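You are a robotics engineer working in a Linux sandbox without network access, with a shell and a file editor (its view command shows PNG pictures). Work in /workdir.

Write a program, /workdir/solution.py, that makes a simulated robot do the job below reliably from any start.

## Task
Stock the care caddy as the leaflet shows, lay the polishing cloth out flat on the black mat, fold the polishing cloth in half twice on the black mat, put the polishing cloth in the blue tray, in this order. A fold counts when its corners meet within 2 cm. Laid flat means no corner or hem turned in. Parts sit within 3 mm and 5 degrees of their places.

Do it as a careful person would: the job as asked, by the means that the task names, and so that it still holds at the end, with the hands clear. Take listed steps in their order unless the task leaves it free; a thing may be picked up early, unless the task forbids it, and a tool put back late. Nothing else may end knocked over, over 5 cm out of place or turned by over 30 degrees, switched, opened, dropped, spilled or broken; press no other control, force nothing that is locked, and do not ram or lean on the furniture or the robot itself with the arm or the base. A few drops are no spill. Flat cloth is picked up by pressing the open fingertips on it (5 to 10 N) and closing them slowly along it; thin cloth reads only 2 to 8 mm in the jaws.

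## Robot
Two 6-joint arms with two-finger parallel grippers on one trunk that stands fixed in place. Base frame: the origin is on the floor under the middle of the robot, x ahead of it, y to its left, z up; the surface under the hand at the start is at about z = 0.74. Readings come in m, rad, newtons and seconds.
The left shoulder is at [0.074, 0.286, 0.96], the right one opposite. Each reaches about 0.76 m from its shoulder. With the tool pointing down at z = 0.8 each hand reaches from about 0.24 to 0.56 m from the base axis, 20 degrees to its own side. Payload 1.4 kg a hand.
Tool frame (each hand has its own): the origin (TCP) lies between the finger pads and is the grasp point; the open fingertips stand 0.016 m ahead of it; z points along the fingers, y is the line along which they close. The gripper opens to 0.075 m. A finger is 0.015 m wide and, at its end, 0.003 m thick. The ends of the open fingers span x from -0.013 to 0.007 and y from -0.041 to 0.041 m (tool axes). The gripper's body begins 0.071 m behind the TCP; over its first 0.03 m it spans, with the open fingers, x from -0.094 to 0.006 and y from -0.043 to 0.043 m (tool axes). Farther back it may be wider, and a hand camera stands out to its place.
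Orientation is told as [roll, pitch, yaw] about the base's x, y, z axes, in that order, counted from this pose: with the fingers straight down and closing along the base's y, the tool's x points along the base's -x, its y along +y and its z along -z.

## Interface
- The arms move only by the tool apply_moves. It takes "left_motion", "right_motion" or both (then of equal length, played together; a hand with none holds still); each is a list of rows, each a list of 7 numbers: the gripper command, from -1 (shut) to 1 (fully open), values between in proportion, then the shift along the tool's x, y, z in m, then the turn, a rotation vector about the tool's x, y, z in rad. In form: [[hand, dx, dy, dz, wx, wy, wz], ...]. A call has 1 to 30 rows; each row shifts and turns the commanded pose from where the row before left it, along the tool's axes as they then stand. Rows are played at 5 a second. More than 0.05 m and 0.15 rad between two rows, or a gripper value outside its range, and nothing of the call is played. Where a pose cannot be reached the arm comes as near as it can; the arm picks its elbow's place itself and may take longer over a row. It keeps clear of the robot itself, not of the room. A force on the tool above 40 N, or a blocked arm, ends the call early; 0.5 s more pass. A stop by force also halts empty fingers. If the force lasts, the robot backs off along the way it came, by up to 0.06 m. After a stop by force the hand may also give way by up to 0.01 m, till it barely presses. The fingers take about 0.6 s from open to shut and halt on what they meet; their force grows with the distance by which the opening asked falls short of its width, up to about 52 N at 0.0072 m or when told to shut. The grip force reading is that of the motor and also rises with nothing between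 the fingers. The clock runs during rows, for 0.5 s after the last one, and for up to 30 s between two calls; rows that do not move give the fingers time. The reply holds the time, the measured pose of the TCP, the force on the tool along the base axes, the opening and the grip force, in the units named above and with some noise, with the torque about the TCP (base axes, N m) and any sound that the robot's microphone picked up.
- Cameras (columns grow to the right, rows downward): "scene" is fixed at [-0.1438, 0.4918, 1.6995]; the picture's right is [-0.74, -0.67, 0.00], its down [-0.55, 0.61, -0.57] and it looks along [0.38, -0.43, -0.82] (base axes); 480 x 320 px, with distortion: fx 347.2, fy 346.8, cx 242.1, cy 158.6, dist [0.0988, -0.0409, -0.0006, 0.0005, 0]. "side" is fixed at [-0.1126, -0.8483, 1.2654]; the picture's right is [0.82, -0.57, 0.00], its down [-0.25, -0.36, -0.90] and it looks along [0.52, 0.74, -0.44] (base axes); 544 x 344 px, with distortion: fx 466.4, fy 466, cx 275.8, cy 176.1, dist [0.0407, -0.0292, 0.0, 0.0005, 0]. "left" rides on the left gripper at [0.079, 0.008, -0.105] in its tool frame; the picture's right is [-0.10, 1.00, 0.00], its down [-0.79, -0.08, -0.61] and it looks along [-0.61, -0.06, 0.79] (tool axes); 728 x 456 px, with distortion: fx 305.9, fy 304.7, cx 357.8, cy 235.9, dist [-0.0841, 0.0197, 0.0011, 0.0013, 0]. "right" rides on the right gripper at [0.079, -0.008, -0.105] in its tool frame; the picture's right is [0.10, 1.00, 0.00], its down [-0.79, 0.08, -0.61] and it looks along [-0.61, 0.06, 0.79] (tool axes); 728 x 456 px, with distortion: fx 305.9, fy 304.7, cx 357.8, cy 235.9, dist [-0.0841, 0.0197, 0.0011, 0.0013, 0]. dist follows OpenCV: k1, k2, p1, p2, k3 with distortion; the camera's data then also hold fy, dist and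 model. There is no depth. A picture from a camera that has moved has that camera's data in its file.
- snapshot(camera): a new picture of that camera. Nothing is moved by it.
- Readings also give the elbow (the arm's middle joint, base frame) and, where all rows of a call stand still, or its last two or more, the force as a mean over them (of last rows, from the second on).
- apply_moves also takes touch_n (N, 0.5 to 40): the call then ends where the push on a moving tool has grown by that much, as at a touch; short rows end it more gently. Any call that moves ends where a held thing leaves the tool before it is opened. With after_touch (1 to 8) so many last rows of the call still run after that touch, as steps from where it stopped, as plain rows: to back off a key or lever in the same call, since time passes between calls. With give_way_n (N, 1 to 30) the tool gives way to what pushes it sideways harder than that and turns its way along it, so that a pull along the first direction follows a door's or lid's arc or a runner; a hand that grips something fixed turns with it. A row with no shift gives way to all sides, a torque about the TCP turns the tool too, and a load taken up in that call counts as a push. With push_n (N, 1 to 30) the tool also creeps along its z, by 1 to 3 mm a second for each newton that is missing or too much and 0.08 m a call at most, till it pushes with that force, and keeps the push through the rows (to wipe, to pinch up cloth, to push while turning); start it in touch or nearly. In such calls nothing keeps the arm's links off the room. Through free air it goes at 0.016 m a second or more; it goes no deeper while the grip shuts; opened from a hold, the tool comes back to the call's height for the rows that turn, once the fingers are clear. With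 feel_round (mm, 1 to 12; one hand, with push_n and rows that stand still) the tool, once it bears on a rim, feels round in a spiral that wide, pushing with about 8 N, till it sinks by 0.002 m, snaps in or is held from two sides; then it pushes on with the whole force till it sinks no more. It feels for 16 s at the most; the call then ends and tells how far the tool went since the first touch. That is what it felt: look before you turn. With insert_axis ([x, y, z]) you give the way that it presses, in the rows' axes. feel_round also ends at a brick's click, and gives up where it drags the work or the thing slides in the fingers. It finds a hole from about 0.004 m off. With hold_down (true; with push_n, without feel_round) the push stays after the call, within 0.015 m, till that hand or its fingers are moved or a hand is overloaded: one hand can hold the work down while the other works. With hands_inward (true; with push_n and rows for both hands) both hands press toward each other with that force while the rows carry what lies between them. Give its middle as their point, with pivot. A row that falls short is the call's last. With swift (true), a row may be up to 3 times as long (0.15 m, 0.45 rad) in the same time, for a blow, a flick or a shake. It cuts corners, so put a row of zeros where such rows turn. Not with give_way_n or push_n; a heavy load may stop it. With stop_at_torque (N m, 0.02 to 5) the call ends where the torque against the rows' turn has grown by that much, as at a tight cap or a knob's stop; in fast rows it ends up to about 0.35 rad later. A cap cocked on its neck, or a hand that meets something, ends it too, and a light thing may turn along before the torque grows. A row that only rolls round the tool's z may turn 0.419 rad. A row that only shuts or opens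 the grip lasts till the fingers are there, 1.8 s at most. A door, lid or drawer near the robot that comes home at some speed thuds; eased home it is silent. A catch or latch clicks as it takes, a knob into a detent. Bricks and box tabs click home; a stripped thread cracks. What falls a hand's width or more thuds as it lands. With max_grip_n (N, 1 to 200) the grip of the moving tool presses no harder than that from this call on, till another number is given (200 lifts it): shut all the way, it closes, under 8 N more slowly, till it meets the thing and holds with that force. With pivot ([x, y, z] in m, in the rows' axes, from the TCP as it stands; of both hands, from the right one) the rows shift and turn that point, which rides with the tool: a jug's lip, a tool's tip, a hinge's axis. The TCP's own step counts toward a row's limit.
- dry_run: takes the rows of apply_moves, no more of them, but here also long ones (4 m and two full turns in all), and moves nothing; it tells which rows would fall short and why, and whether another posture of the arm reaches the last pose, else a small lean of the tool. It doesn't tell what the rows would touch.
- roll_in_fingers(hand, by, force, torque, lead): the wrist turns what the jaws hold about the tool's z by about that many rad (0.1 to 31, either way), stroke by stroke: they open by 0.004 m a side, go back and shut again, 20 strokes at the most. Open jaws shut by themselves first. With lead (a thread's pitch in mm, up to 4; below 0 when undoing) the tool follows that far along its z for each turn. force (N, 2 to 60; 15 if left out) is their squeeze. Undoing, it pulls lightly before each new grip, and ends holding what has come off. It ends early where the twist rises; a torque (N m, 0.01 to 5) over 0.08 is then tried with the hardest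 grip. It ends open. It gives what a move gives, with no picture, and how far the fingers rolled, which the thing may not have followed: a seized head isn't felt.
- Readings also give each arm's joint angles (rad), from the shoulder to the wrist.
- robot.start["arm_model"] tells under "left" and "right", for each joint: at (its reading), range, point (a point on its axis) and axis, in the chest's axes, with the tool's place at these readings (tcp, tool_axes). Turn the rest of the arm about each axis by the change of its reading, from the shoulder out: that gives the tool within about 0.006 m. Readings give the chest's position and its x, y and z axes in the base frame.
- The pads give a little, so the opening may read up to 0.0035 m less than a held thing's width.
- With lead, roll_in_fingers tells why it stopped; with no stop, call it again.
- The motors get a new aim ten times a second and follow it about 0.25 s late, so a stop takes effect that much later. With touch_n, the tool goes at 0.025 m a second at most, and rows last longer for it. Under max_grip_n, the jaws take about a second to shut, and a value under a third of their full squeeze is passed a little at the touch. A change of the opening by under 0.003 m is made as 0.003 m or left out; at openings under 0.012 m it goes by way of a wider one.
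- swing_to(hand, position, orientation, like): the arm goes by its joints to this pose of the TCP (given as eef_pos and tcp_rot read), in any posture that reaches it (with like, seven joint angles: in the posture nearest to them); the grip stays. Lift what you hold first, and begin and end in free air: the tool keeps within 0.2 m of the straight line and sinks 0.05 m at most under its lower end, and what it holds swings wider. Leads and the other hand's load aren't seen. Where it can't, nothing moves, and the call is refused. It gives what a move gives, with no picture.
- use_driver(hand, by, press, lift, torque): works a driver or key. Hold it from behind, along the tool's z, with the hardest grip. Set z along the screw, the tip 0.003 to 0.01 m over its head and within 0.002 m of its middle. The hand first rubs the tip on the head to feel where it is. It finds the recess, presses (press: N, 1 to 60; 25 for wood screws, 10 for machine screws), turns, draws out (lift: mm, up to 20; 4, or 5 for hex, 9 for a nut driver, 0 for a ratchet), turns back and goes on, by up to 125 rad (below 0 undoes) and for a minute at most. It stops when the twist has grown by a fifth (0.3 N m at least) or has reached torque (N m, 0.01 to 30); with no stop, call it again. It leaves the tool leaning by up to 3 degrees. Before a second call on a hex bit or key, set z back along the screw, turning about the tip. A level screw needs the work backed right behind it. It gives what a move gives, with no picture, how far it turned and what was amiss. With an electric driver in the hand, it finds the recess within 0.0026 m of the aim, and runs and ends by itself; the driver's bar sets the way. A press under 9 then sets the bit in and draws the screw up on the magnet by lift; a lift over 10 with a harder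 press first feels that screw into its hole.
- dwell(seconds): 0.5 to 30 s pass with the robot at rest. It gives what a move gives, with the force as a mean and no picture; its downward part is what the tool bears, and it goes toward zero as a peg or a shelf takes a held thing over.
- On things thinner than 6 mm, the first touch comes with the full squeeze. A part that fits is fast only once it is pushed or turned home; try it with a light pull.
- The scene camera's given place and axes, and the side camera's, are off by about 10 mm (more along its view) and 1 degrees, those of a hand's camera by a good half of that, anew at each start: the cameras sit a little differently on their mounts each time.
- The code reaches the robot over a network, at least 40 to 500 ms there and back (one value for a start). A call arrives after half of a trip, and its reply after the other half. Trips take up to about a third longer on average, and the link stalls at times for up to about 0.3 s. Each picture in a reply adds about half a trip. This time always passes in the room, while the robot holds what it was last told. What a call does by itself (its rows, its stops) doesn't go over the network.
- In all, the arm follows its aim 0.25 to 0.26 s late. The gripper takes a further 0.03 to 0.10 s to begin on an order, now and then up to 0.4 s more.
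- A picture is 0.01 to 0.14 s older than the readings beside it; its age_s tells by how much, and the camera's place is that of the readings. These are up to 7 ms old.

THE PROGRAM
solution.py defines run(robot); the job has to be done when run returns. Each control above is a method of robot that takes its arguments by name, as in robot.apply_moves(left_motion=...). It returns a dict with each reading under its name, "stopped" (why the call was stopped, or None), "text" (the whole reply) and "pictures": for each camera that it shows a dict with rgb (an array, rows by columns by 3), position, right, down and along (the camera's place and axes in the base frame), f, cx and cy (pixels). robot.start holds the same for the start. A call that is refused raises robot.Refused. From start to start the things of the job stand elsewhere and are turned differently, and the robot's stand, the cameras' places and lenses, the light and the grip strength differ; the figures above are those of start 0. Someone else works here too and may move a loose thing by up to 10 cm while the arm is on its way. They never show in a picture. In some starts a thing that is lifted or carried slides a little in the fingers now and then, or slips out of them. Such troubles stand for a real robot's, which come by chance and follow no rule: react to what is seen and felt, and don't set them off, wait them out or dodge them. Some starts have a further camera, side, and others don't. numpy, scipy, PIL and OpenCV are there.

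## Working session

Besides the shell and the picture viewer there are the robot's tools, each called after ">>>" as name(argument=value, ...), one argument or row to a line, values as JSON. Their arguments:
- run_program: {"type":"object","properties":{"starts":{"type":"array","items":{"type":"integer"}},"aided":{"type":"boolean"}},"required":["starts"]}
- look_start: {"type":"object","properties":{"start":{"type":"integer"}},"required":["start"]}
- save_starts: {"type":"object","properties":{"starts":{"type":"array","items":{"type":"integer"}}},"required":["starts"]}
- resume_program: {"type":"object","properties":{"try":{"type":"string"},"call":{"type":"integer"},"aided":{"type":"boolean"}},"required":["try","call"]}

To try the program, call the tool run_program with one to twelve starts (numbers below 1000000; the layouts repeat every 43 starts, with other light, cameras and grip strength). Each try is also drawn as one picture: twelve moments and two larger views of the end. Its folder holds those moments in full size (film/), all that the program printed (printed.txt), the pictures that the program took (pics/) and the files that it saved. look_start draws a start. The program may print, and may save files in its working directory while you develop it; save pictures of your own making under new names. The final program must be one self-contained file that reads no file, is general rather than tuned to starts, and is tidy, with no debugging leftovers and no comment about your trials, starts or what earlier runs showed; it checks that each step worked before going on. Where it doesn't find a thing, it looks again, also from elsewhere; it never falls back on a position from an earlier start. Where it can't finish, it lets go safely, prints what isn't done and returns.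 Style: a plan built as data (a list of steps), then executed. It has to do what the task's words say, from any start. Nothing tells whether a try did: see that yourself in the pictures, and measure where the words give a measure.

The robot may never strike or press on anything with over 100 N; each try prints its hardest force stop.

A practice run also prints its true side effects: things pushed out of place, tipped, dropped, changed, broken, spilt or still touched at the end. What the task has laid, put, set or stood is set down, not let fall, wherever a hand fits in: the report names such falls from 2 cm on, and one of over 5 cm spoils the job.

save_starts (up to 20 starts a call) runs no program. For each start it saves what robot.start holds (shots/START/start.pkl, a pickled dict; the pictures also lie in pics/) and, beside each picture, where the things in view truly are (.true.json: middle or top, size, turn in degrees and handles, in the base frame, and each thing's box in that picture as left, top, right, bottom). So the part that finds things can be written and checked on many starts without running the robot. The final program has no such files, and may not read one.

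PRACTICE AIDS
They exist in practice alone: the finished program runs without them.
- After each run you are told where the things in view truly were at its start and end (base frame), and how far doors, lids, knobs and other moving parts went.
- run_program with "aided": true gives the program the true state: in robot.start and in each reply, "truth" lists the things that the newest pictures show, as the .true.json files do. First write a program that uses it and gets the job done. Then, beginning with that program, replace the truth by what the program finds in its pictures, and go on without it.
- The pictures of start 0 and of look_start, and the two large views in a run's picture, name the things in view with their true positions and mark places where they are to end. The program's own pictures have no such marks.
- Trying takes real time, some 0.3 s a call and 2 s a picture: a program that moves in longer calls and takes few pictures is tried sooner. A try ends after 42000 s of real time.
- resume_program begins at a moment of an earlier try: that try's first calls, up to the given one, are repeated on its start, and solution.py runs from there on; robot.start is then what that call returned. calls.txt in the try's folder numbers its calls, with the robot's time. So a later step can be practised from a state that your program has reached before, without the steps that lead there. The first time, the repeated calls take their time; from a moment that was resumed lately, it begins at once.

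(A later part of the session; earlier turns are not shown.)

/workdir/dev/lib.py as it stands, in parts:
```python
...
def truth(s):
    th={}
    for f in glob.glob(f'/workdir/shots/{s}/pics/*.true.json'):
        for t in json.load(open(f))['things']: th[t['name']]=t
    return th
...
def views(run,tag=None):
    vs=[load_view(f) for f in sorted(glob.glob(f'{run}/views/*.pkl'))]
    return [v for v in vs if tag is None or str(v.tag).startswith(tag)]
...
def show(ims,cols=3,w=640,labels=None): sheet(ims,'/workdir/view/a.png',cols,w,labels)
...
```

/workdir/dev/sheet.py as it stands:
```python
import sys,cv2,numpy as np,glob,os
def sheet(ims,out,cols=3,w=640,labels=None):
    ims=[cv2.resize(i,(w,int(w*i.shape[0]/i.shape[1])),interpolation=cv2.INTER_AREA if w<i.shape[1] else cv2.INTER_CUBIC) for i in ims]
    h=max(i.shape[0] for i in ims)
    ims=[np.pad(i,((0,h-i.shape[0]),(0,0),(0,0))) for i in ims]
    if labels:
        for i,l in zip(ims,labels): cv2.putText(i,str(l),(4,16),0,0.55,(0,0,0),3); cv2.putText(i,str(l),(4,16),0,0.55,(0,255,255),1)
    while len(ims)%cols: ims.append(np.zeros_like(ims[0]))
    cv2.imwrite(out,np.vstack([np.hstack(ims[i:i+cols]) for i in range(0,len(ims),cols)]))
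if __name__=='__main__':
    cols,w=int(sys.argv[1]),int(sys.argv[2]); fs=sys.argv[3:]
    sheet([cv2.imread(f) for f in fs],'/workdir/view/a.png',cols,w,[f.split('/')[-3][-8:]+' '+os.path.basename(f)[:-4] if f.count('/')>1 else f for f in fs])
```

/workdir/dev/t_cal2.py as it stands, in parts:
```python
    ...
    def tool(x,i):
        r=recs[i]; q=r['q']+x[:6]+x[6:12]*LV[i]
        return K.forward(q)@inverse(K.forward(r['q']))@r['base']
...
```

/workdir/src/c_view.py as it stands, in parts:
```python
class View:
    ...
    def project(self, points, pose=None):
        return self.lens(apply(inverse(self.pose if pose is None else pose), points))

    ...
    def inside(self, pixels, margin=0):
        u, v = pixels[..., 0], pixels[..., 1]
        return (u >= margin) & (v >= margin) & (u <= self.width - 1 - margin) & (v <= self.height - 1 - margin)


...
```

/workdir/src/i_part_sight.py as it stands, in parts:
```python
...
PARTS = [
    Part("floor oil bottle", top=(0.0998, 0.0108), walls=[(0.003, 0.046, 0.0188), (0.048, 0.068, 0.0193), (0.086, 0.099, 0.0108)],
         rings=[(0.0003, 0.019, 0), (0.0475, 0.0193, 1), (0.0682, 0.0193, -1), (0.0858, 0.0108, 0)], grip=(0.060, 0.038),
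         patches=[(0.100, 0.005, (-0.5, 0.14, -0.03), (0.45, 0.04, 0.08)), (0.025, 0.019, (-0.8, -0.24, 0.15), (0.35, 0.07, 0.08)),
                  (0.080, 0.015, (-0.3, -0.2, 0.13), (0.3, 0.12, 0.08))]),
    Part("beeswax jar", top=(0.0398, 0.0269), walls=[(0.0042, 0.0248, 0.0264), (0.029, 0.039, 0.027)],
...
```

>>> run_program(
  starts=[30,4,56,83],
)

```text
start 30: the program ran to its end; ended at 97 s after 76 calls; force stops 0; side effects: none; picture: runs/053_start30/film.png
truly, at the start (base frame, m): floor oil bottle middle [0.304, -0.214, 0.79], turned -55.0 degrees; beeswax jar middle [0.226, -0.223, 0.76], turned -151.0 degrees; felt buffer middle [0.303, -0.372, 0.764], turned -85.0 degrees; light stain pot middle [0.216, -0.138, 0.763], turned 167.0 degrees; dark stain pot middle [0.194, -0.335, 0.763], turned -154.0 degrees; polishing cloth middle [0.502, 0.385, 0.762], its own corners [[0.465, 0.382, 0.741], [0.512, 0.298, 0.741], [0.453, 0.37, 0.744], [0.581, 0.486, 0.741]], 21% lying open; black mat top [0.353, 0.08, 0.744], turned -90.0 degrees; tray top [0.301, 0.409, 0.744], turned -97.0 degrees; care caddy middle [0.423, -0.245, 0.753], turned -90.0 degrees; blue tray middle [0.301, 0.409, 0.75], turned -97.0 degrees
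truly, at the end (base frame, m): floor oil bottle middle [0.304, -0.214, 0.79], turned -55.0 degrees; beeswax jar middle [0.226, -0.223, 0.76], turned -151.0 degrees; felt buffer middle [0.303, -0.372, 0.764], turned -85.0 degrees; light stain pot middle [0.216, -0.138, 0.763], turned 167.0 degrees; dark stain pot middle [0.194, -0.335, 0.763], turned -154.0 degrees; polishing cloth middle [0.502, 0.385, 0.762], its own corners [[0.465, 0.382, 0.741], [0.512, 0.298, 0.741], [0.453, 0.37, 0.744], [0.581, 0.486, 0.741]], 21% lying open; black mat top [0.353, 0.08, 0.744], turned -90.0 degrees; tray top [0.301, 0.409, 0.744], turned -97.0 degrees; care caddy middle [0.423, -0.245, 0.753], turned -90.0 degrees; leaflet middle [0.702, -0.109, 0.873], turned -81.0 degrees; yellow plug middle [0.33, -0.53, 0.747], turned -90.0 degrees; gypsum cube middle [0.423, -0.598, 0.775], turned -90.0 degrees; blue tray middle [0.301, 0.409, 0.75], turned -97.0 degrees; yellow plug middle [0.33, -0.59, 0.747], turned -90.0 degrees; cement cube middle [0.423, -0.676, 0.775], turned -90.0 degrees; yellow lead middle [0.231, -0.56, 0.743]

start 4: the program ran to its end; ended at 71 s after 76 calls; force stops 0; side effects: none; picture: runs/053_start4/film.png
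truly, at the start (base frame, m): floor oil bottle middle [0.307, -0.371, 0.79], turned -9.0 degrees; beeswax jar middle [0.217, -0.405, 0.76], turned -30.0 degrees; felt buffer middle [0.242, -0.295, 0.764], turned 134.0 degrees; light stain pot middle [0.311, -0.217, 0.763], turned -86.0 degrees; dark stain pot middle [0.202, -0.18, 0.763], turned -34.0 degrees; polishing cloth middle [0.54, 0.347, 0.757], its own corners [[0.495, 0.348, 0.741], [0.536, 0.25, 0.741], [0.476, 0.334, 0.753], [0.635, 0.452, 0.742]], 24% lying open; black mat top [0.353, 0.03, 0.744], turned -90.0 degrees; tray top [0.282, 0.381, 0.744], turned -91.0 degrees; care caddy middle [0.423, -0.295, 0.753], turned -90.0 degrees; blue tray middle [0.282, 0.381, 0.75], turned -91.0 degrees; leaflet middle [0.706, -0.135, 0.873], turned -89.0 degrees
truly, at the end (base frame, m): floor oil bottle middle [0.307, -0.371, 0.79], turned -9.0 degrees; beeswax jar middle [0.217, -0.405, 0.76], turned -30.0 degrees; felt buffer middle [0.242, -0.295, 0.764], turned 134.0 degrees; light stain pot middle [0.311, -0.217, 0.763], turned -86.0 degrees; dark stain pot middle [0.202, -0.18, 0.763], turned -34.0 degrees; polishing cloth middle [0.54, 0.347, 0.757], its own corners [[0.495, 0.348, 0.741], [0.536, 0.25, 0.741], [0.476, 0.334, 0.753], [0.635, 0.452, 0.742]], 24% lying open; black mat top [0.353, 0.03, 0.744], turned -90.0 degrees; tray top [0.282, 0.381, 0.744], turned -91.0 degrees; care caddy middle [0.423, -0.295, 0.753], turned -90.0 degrees; leaflet middle [0.706, -0.135, 0.873], turned -89.0 degrees; blue tray middle [0.282, 0.381, 0.75], turned -91.0 degrees; gypsum cube middle [0.423, -0.648, 0.775], turned -90.0 degrees; yellow lead middle [0.231, -0.61, 0.743]; cement cube middle [0.423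, -0.726, 0.775], turned -90.0 degrees

start 56: the program ran to its end; ended at 74 s after 76 calls; force stops 0; side effects: none; picture: runs/053_start56/film.png
truly, at the start (base frame, m): floor oil bottle middle [0.373, -0.299, 0.79], turned 87.0 degrees; beeswax jar middle [0.413, -0.411, 0.76], turned 158.0 degrees; felt buffer middle [0.443, -0.312, 0.764], turned -15.0 degrees; light stain pot middle [0.325, -0.433, 0.763], turned 100.0 degrees; dark stain pot middle [0.359, -0.496, 0.763], turned 97.0 degrees; polishing cloth middle [0.658, 0.355, 0.761], its own corners [[0.626, 0.358, 0.741], [0.642, 0.261, 0.741], [0.606, 0.317, 0.756], [0.75, 0.443, 0.743]], 23% lying open; black mat top [0.503, -0.02, 0.744], turned -90.0 degrees; tray top [0.437, 0.3, 0.744], turned -84.0 degrees; yellow lead middle [0.381, -0.66, 0.743]; yellow plug middle [0.48, -0.63, 0.747], turned -90.0 degrees; yellow plug middle [0.48, -0.69, 0.747], turned -90.0 degrees; blue tray middle [0.437, 0.3, 0.75], turned -84.0 degrees; care caddy middle [0.573, -0.345, 0.753], turned -90.0 degrees; red plug middle [0.48, -0.774, 0.747], turned -90.0 degrees; gypsum cube middle [0.573, -0.698, 0.775], turned -90.0 degrees
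truly, at the end (base frame, m): floor oil bottle middle [0.373, -0.299, 0.79], turned 87.0 degrees; beeswax jar middle [0.413, -0.411, 0.76], turned 158.0 degrees; felt buffer middle [0.443, -0.312, 0.764], turned -15.0 degrees; light stain pot middle [0.325, -0.433, 0.763], turned 100.0 degrees; dark stain pot middle [0.359, -0.496, 0.763], turned 97.0 degrees; polishing cloth middle [0.658, 0.355, 0.761], its own corners [[0.626, 0.358, 0.741], [0.642, 0.261, 0.741], [0.606, 0.317, 0.756], [0.75, 0.443, 0.743]], 23% lying open; black mat top [0.503, -0.02, 0.744], turned -90.0 degrees; tray top [0.437, 0.3, 0.744], turned -84.0 degrees; care caddy middle [0.573, -0.345, 0.753], turned -90.0 degrees; leaflet middle [0.83, -0.2, 0.873], turned -95.0 degrees; yellow plug middle [0.48, -0.63, 0.747], turned -90.0 degrees; blue tray middle [0.437, 0.3, 0.75], turned -84.0 degrees; yellow lead middle [0.381, -0.66, 0.743]; yellow plug middle [0.48, -0.69, 0.747], turned -90.0 degrees; gypsum cube middle [0.573, -0.698, 0.775], turned -90.0 degrees

start 83: the program ran to its end; ended at 68 s after 76 calls; force stops 0; side effects: none; picture: runs/053_start83/film.png
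truly, at the start (base frame, m): floor oil bottle middle [0.297, -0.269, 0.79], turned -60.0 degrees; beeswax jar middle [0.305, -0.391, 0.76], turned 167.0 degrees; felt buffer middle [0.225, -0.321, 0.764], turned 30.0 degrees; light stain pot middle [0.234, -0.25, 0.763], turned 46.0 degrees; dark stain pot middle [0.196, -0.454, 0.763], turned -94.0 degrees; polishing cloth middle [0.526, 0.36, 0.757], its own corners [[0.498, 0.356, 0.741], [0.529, 0.27, 0.741], [0.461, 0.336, 0.758], [0.601, 0.456, 0.745]], 22% lying open; black mat top [0.353, -0.02, 0.744], turned -90.0 degrees; tray top [0.284, 0.345, 0.744], turned -86.0 degrees; care caddy middle [0.423, -0.345, 0.753], turned -90.0 degrees; blue tray middle [0.284, 0.345, 0.75], turned -86.0 degrees; leaflet middle [0.661, -0.178, 0.873], turned -93.0 degrees
truly, at the end (base frame, m): floor oil bottle middle [0.297, -0.269, 0.79], turned -60.0 degrees; beeswax jar middle [0.305, -0.391, 0.76], turned 167.0 degrees; felt buffer middle [0.225, -0.321, 0.764], turned 30.0 degrees; light stain pot middle [0.234, -0.25, 0.763], turned 46.0 degrees; dark stain pot middle [0.196, -0.454, 0.763], turned -94.0 degrees; polishing cloth middle [0.526, 0.36, 0.757], its own corners [[0.498, 0.356, 0.741], [0.529, 0.27, 0.741], [0.461, 0.336, 0.758], [0.601, 0.456, 0.745]], 22% lying open; black mat top [0.353, -0.02, 0.744], turned -90.0 degrees; tray top [0.284, 0.345, 0.744], turned -86.0 degrees; care caddy middle [0.423, -0.345, 0.753], turned -90.0 degrees; leaflet middle [0.661, -0.178, 0.873], turned -93.0 degrees; blue tray middle [0.284, 0.345, 0.75], turned -86.0 degrees; yellow plug middle [0.33, -0.63, 0.747], turned -90.0 degrees; gypsum cube middle [0.423, -0.698, 0.775], turned -90.0 degrees
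```

```bash
cd /workdir; ./py - <<'E'
from lib import *
np.set_printoptions(precision=1,suppress=True,linewidth=200)
for s in (30,56):
    rec=pickle.load(open(f'runs/053_start{s}/rec.pkl','rb'))
    print(s)
    for i,r in enumerate(rec[:38]):
        print(r['kind'][:4].ljust(4), ' '.join('%6.1f'%x for x in (r['qc']-r['qp'])*1000),' | moved',' '.join('%6.1f'%x for x in (r['qp']-rec[max(i-1,0)]['qp'])*1000), '| q-qp', ' '.join('%4.1f'%x for x in (r['q']-r['qp'])*1000) if i%10==0 else '')
E
```

```text
30
far    -2.8    8.5   15.4  -13.6    6.1    0.5  | moved    0.0    0.0    0.0    0.0    0.0    0.0 | q-qp  1.7  1.8  0.8 -2.4  1.6  2.2
rest   -4.7    7.7   12.9  -11.2    3.4   -1.3  | moved    1.9    0.8    2.5   -2.5    2.7    1.9 | q-qp 
rest   -4.3    7.2   13.3  -12.0    3.8   -1.1  | moved   -0.4    0.4   -0.3    0.8   -0.4   -0.2 | q-qp 
tri    -1.9    7.3    7.2   -5.8    7.1    1.0  | moved    0.7    4.8    1.0   -1.1    1.8    3.0 | q-qp 
tri     1.9    8.7    0.8    1.2   12.3    6.4  | moved   -0.9    3.6    1.5   -2.0   -0.2   -0.4 | q-qp 
tri     2.5   10.3   -2.5    2.9   14.9    6.7  | moved    2.5    3.4   -1.8    3.3    2.4    4.7 | q-qp 
tri     2.5    7.4   -7.7    7.4    9.2    8.8  | moved    2.9    7.9    0.2    0.5   10.7    2.9 | q-qp 
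tri     5.2    8.1   -9.6    7.4   11.5    7.2  | moved    0.3    4.3   -3.1    5.0    2.7    6.6 | q-qp 
tri     2.6    3.8   -5.9    3.1    6.7    2.6  | moved   -0.4   -0.7    1.3   -0.7   -0.1   -0.4 | q-qp 
tri     1.5   -1.1   -1.1   -1.2    3.5   -2.4  | moved   -1.9   -0.1    0.2   -0.7   -1.9    0.0 | q-qp 
tri    -1.9   -6.8    4.4   -4.0   -1.9   -1.9  | moved    0.3    0.7   -0.5   -2.3    0.5   -5.5 | q-qp -0.4  0.6 -0.2 -0.8 -0.5  1.6
tri    -2.7  -11.1    8.6   -8.6   -2.7   -4.0  | moved   -2.1   -0.7    0.8   -0.4   -4.3   -3.0 | q-qp 
tri    -4.7  -13.7   10.0  -12.1   -6.6   -6.1  | moved   -1.0   -2.4    3.6   -1.5   -1.1   -2.8 | q-qp 
tri    -1.4   -9.7    5.6   -5.9   -0.0   -2.1  | moved   -6.4   -9.0    9.4  -11.2  -11.6   -9.0 | q-qp 
tri    -3.0  -14.0   11.1  -11.7   -4.1   -5.0  | moved   -1.3   -0.7   -0.4    0.9   -0.9   -2.2 | q-qp 
tri    -4.5  -11.8    9.8   -9.8   -7.1   -4.0  | moved   -1.5   -7.2    6.2   -7.0   -2.0   -6.0 | q-qp 
tri    -6.5  -16.8   14.8  -14.7  -11.7   -8.1  | moved   -1.0   -0.0    0.0   -0.1   -0.4   -0.9 | q-qp 
tri    -4.3   -9.9    6.3   -8.8   -5.9   -5.3  | moved   -5.3  -11.9   13.5  -10.9  -10.8   -7.7 | q-qp 
tri    -3.1   -5.7    2.6   -5.9   -2.9   -1.3  | moved    1.8    0.8   -1.3    2.1    2.0    0.9 | q-qp 
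tri    -0.2   -0.8   -2.3   -1.2    1.2    1.7  | moved    0.2    0.1   -0.1    0.2    0.8    2.0 | q-qp 
tri     0.5    5.0   -8.4    5.3    5.9    2.0  | moved    2.2   -0.7    1.1   -1.4    0.4    4.7 | q-qp -1.1  1.4  0.0 -0.5 -0.6 -0.4
tri     3.3    7.5   -6.6    1.1    8.6    5.3  | moved    0.2    2.5   -6.9    9.2    2.3    1.7 | q-qp 
tri     4.4   10.2  -12.0    7.2   11.5    6.6  | moved    1.8    2.3    0.5   -1.1    2.1    3.7 | q-qp 
tri     2.8    6.0   -5.9    1.0    6.1    4.5  | moved    4.6    9.2  -11.1   11.2   10.4    7.1 | q-qp 
tri     5.5    8.2  -10.5    6.1   10.4   10.8  | moved    0.3    2.8   -0.4   -0.1    0.7   -1.3 | q-qp 
tri     5.2    7.9  -10.3    6.1    9.6    5.6  | moved    3.4    5.2   -5.2    5.0    5.8   10.2 | q-qp 
rest    6.0    7.5   -7.6    4.5   11.8    6.4  | moved   -0.9    0.4   -2.7    1.6   -2.2   -0.9 | q-qp 
rest    5.3    8.4   -8.2    6.1   11.0    6.0  | moved    0.7   -0.9    0.6   -1.6    0.8    0.4 | q-qp 
rand   -0.1    9.8   -8.7    8.0   -4.4   -5.5  | moved   -3.3    6.1   -2.3    5.6   -7.1   -6.6 | q-qp 
rand    4.4  -12.1    7.4   -6.7    9.1    1.1  | moved    3.1   -5.2    4.1  -31.3    4.2   -1.9 | q-qp 
rand   -3.8    8.8   -5.5    9.0   -5.4   -3.3  | moved   -3.8   -1.9    0.6    5.6  -10.4   -1.1 | q-qp -0.3  1.8 -2.2  0.5  0.8  2.2
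rand   -4.5  -16.5   12.5    0.7    5.2    5.1  | moved   -2.3   -1.0    4.3   -0.3    3.5   14.8 | q-qp 
rand    4.5    5.6   -0.5   -0.0   -4.2    2.1  | moved    9.2    1.1    2.5    0.5   -3.5    2.5 | q-qp 
rand   -0.6  -16.0    6.7    9.8   10.3    1.1  | moved   -5.6   -8.8   -3.1   15.2    3.6   -1.1 | q-qp 
rand   -1.4    4.4   -3.2   -4.5    9.8    1.5  | moved  -10.6    0.2    1.8  -21.5    1.6   -3.0 | q-qp 
rand    6.3   -8.1    6.4    8.8    5.6   -0.6  | moved    5.5   -0.9    9.4    9.1   -1.0   -1.9 | q-qp 
rand    0.4   13.5   -3.9   13.6   -0.0    0.8  | moved   -4.7    6.3    2.4    9.0   -7.2    0.6 | q-qp 
rand    1.3  -14.1    6.3    5.7    7.6   -8.0  | moved    0.1   -9.3   -1.6   11.7   19.8   -4.4 | q-qp 
56
far    11.0    8.6   -9.3  -10.9    6.8   11.6  | moved    0.0    0.0    0.0    0.0    0.0    0.0 | q-qp -0.3  0.5  1.1 -0.3 -1.5 -0.7
rest    8.2    7.4   -7.4  -11.7    6.6   10.9  | moved    2.7    1.1   -1.9    0.8    0.3    0.7 | q-qp 
rest    7.9    7.3   -7.3  -11.8    6.5   10.6  | moved    0.3    0.1   -0.1    0.1    0.1    0.3 | q-qp 
tri     7.9    9.2   -9.3   -7.1    9.6   10.9  | moved    3.3    3.1   -3.0    0.5    1.9    5.0 | q-qp 
tri     5.9   12.4  -13.5    0.1    4.5   10.5  | moved    5.0    1.8   -0.8   -2.2   10.0    5.4 | q-qp 
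tri     5.9    7.7   -8.8    1.7    5.6    5.8  | moved    3.0    9.7   -9.7    3.4    4.0    9.6 | q-qp 
tri     8.6   13.8  -15.6    9.3    9.9   10.9  | moved    0.2   -1.1    1.8   -2.6    0.7   -0.0 | q-qp 
tri     8.8    6.1   -7.3    4.9   10.7    8.4  | moved    2.9   12.7  -13.4    9.4    4.2    7.4 | q-qp 
tri     4.1    1.3   -2.1   -0.7    5.1    1.9  | moved    1.6   -0.3   -0.1    0.6    0.6    1.5 | q-qp 
tri     4.2   -3.1    3.0   -5.8    2.0   -3.0  | moved   -3.1   -0.5   -0.1    0.1   -1.9   -0.2 | q-qp 
tri     0.2   -7.1    8.3   -6.7   -3.0   -3.6  | moved    1.0   -1.0   -0.3   -4.0    0.1   -4.3 | q-qp  0.7 -1.2  2.8 -3.3 -0.4 -0.2
tri    -1.2  -10.0    3.8   -3.1   -4.2   -6.1  | moved   -1.6   -2.1    9.5   -8.7   -3.8   -2.6 | q-qp 
tri    -2.4  -13.0    8.8   -8.1   -9.2   -9.1  | moved   -1.8   -2.1   -0.1   -0.0   -0.1   -1.9 | q-qp 
tri    -2.7  -13.3    9.5   -9.3   -7.8   -5.6  | moved   -2.7   -4.6    4.3   -3.8   -6.4   -8.5 | q-qp 
tri    -3.9   -7.3    3.5   -6.1  -10.3   -3.4  | moved   -1.8  -11.0   11.1   -8.2   -2.5   -7.2 | q-qp 
tri    -1.7  -13.2    9.1   -7.5   -3.4   -2.3  | moved   -5.2    0.8   -0.6   -3.7  -11.9   -6.1 | q-qp 
tri    -1.4  -16.4   11.3  -11.2   -7.1   -4.2  | moved   -3.3   -1.8    2.7   -1.3   -1.3   -3.1 | q-qp 
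tri    -2.1  -15.0   12.2   -8.0   -7.9   -1.4  | moved   -2.3   -6.4    4.1   -8.2   -4.2   -7.9 | q-qp 
tri     0.5   -9.9    6.8   -2.6   -3.0    3.3  | moved    0.4   -0.0    0.5   -0.4    0.1    0.4 | q-qp 
tri    -1.0   -5.8    2.1   -0.1   -1.7    0.2  | moved    4.5    0.9   -0.4    2.5    3.7    8.1 | q-qp 
tri     1.7   -1.3   -3.2    5.6    3.2    4.9  | moved    0.3    0.5    0.3   -0.7    0.1    0.3 | q-qp  0.2  0.7 -0.7  1.1 -0.2  0.3
tri     3.8    2.0   -5.5    7.0    2.1    6.0  | moved    1.0    1.7   -2.6    3.7    6.1    3.9 | q-qp 
tri     2.2    7.9   -9.6    4.5    2.1    2.4  | moved    4.6   -0.9   -1.0    7.5    5.0    8.5 | q-qp 
tri     5.0   12.4  -14.0    9.4    7.0    7.2  | moved    0.2    0.4   -0.6    0.1    0.1    0.2 | q-qp 
tri     7.4    6.3   -6.6    5.7    8.2    7.1  | moved    0.6   11.1  -12.4    8.7    3.8    5.2 | q-qp 
tri     5.8    4.1   -3.9    1.3    8.6    4.1  | moved    4.6    7.2   -7.8    9.3    4.5    8.0 | q-qp 
rest    3.3    4.6   -4.5    2.4    5.0    3.7  | moved    2.5   -0.6    0.6   -1.0    3.6    0.4 | q-qp 
rest    3.2    4.1   -3.3    1.7    5.0    3.6  | moved    0.1    0.6   -1.2    0.6    0.0    0.1 | q-qp 
rand   -2.1    6.4   -5.0    4.5   -8.7   -5.9  | moved   -3.4    5.2   -1.1    4.7   -8.8   -8.6 | q-qp 
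rand    3.0  -17.3   13.7  -13.4    3.5   -1.8  | moved    2.5   -3.3    1.6  -28.1    5.5    0.6 | q-qp 
rand   -3.5    2.9   -1.3    6.3   -6.7   -2.6  | moved   -5.5   -1.2    2.7    1.6  -14.6   -4.6 | q-qp  0.1 -0.6 -0.0  0.1 -0.4 -1.3
rand   -3.1  -12.5    9.3   -2.9    2.2    7.8  | moved   -3.4  -10.9   11.8    0.6    5.1   12.7 | q-qp 
rand    5.0    8.7   -2.9   -2.6   -4.3    0.5  | moved   10.1    1.9    1.7   -0.5   -6.5    6.9 | q-qp 
rand    0.2   -9.6    0.6    4.0    8.7    0.2  | moved   -5.9  -12.1    0.7   18.4    5.1   -1.8 | q-qp 
rand   -1.9    8.2   -6.3  -11.7    5.1    2.1  | moved   -9.4    2.8   -1.3  -20.0    4.8   -4.5 | q-qp 
rand    4.1   -4.8   11.2    2.4    0.5   -3.4  | moved    7.4   -0.5    1.5    8.3   -0.6    1.5 | q-qp 
rand    0.5    9.7    4.1    5.7    1.1    0.5  | moved   -7.1   13.5   -0.7   10.5  -13.4   -1.9 | q-qp 
rand   -0.1  -21.6   13.7   -1.9    6.3   -7.3  | moved    1.6   -5.6   -1.0   11.3   22.2   -5.4 | q-qp 
```

```bash
cd /workdir; ./py - <<'E'
from lib import *
ims=[];labs=[]
for r in sorted(glob.glob('runs/049_start*')+glob.glob('runs/050_start*')+glob.glob('runs/052_start*')):
    seen=set()
    for v in views(r):
        for p in PARTS:
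            t=v.truth.get(p.name)
            if t and t['tilt']>25 and np.linalg.norm(np.array(t['centre'])-v.tool[:3,3])>0.04:
                px=v.project(np.array(t['centre']))
                if v.inside(px,30) and not v.hidden[int(px[1]),int(px[0])]:
                    key=(p.name,tuple(np.round(t['centre'],2)))
                    if key in seen: continue
                    seen.add(key); print(r,v.name,v.tag,t)
                    im=cv2.getRectSubPix(v.rgb,(200,160),tuple(map(float,px)))[::-1,::-1,::-1].copy(); ims.append(im); labs.append(r[5:]+' '+v.name[:3]+p.name[:5])
show(ims,5,380,labs)
E
```

```text
runs/049_start13 147_right check {'name': 'light stain pot', 'centre': [0.537, -0.359, 0.777], 'size': [0.03, 0.03, 0.047], 'yaw': 22.0, 'tilt': 59, 'foot_top_z': [0.747, 0.806]}
runs/049_start13 164_right seat {'name': 'light stain pot', 'centre': [0.534, -0.358, 0.776], 'size': [0.03, 0.03, 0.047], 'yaw': 20.0, 'tilt': 58, 'foot_top_z': [0.746, 0.806]}
runs/049_start13 173_right check {'name': 'dark stain pot', 'centre': [0.539, -0.408, 0.777], 'size': [0.03, 0.03, 0.047], 'yaw': 85.0, 'tilt': 56, 'foot_top_z': [0.751, 0.802]}
runs/049_start17 028_right lost {'name': 'floor oil bottle', 'centre': [0.24, -0.545, 0.759], 'size': [0.038, 0.038, 0.1], 'yaw': 53.0, 'tilt': 90, 'foot_top_z': [0.739, 0.779]}
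runs/049_start17 149_right lost {'name': 'dark stain pot', 'centre': [0.26, -0.516, 0.755], 'size': [0.03, 0.03, 0.047], 'yaw': -126.0, 'tilt': 89, 'foot_top_z': [0.735, 0.775]}
runs/049_start2 181_right check {'name': 'dark stain pot', 'centre': [0.388, -0.256, 0.776], 'size': [0.03, 0.03, 0.047], 'yaw': 95.0, 'tilt': 58, 'foot_top_z': [0.749, 0.803]}
runs/049_start22 160_right check {'name': 'dark stain pot', 'centre': [0.391, -0.311, 0.778], 'size': [0.03, 0.03, 0.047], 'yaw': 36.0, 'tilt': 50, 'foot_top_z': [0.747, 0.809]}
runs/049_start28 151_right check {'name': 'dark stain pot', 'centre': [0.39, -0.363, 0.778], 'size': [0.03, 0.03, 0.047], 'yaw': -47.0, 'tilt': 67, 'foot_top_z': [0.754, 0.801]}
runs/049_start33 044_right search {'name': 'floor oil bottle', 'centre': [0.395, -0.249, 0.783], 'size': [0.038, 0.038, 0.1], 'yaw': -80.0, 'tilt': 98, 'foot_top_z': [0.749, 0.817]}
runs/049_start4 032_right check {'name': 'floor oil bottle', 'centre': [0.532, -0.249, 0.769], 'size': [0.038, 0.038, 0.1], 'yaw': 157.0, 'tilt': 113, 'foot_top_z': [0.73, 0.808]}
runs/049_start41 184_right check {'name': 'dark stain pot', 'centre': [0.538, -0.404, 0.776], 'size': [0.03, 0.03, 0.047], 'yaw': 86.0, 'tilt': 58, 'foot_top_z': [0.749, 0.803]}
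runs/049_start5 088_right lost {'name': 'felt buffer', 'centre': [0.377, -0.612, 0.759], 'size': [0.044, 0.044, 0.048], 'yaw': 76.0, 'tilt': 105, 'foot_top_z': [0.727, 0.792]}
runs/049_start5 156_right check {'name': 'dark stain pot', 'centre': [0.391, -0.463, 0.778], 'size': [0.03, 0.03, 0.047], 'yaw': -180.0, 'tilt': 61, 'foot_top_z': [0.748, 0.807]}
runs/052_start17 155_right lost {'name': 'dark stain pot', 'centre': [0.282, -0.46, 0.755], 'size': [0.03, 0.03, 0.047], 'yaw': 173.0, 'tilt': 89, 'foot_top_z': [0.734, 0.776]}
```

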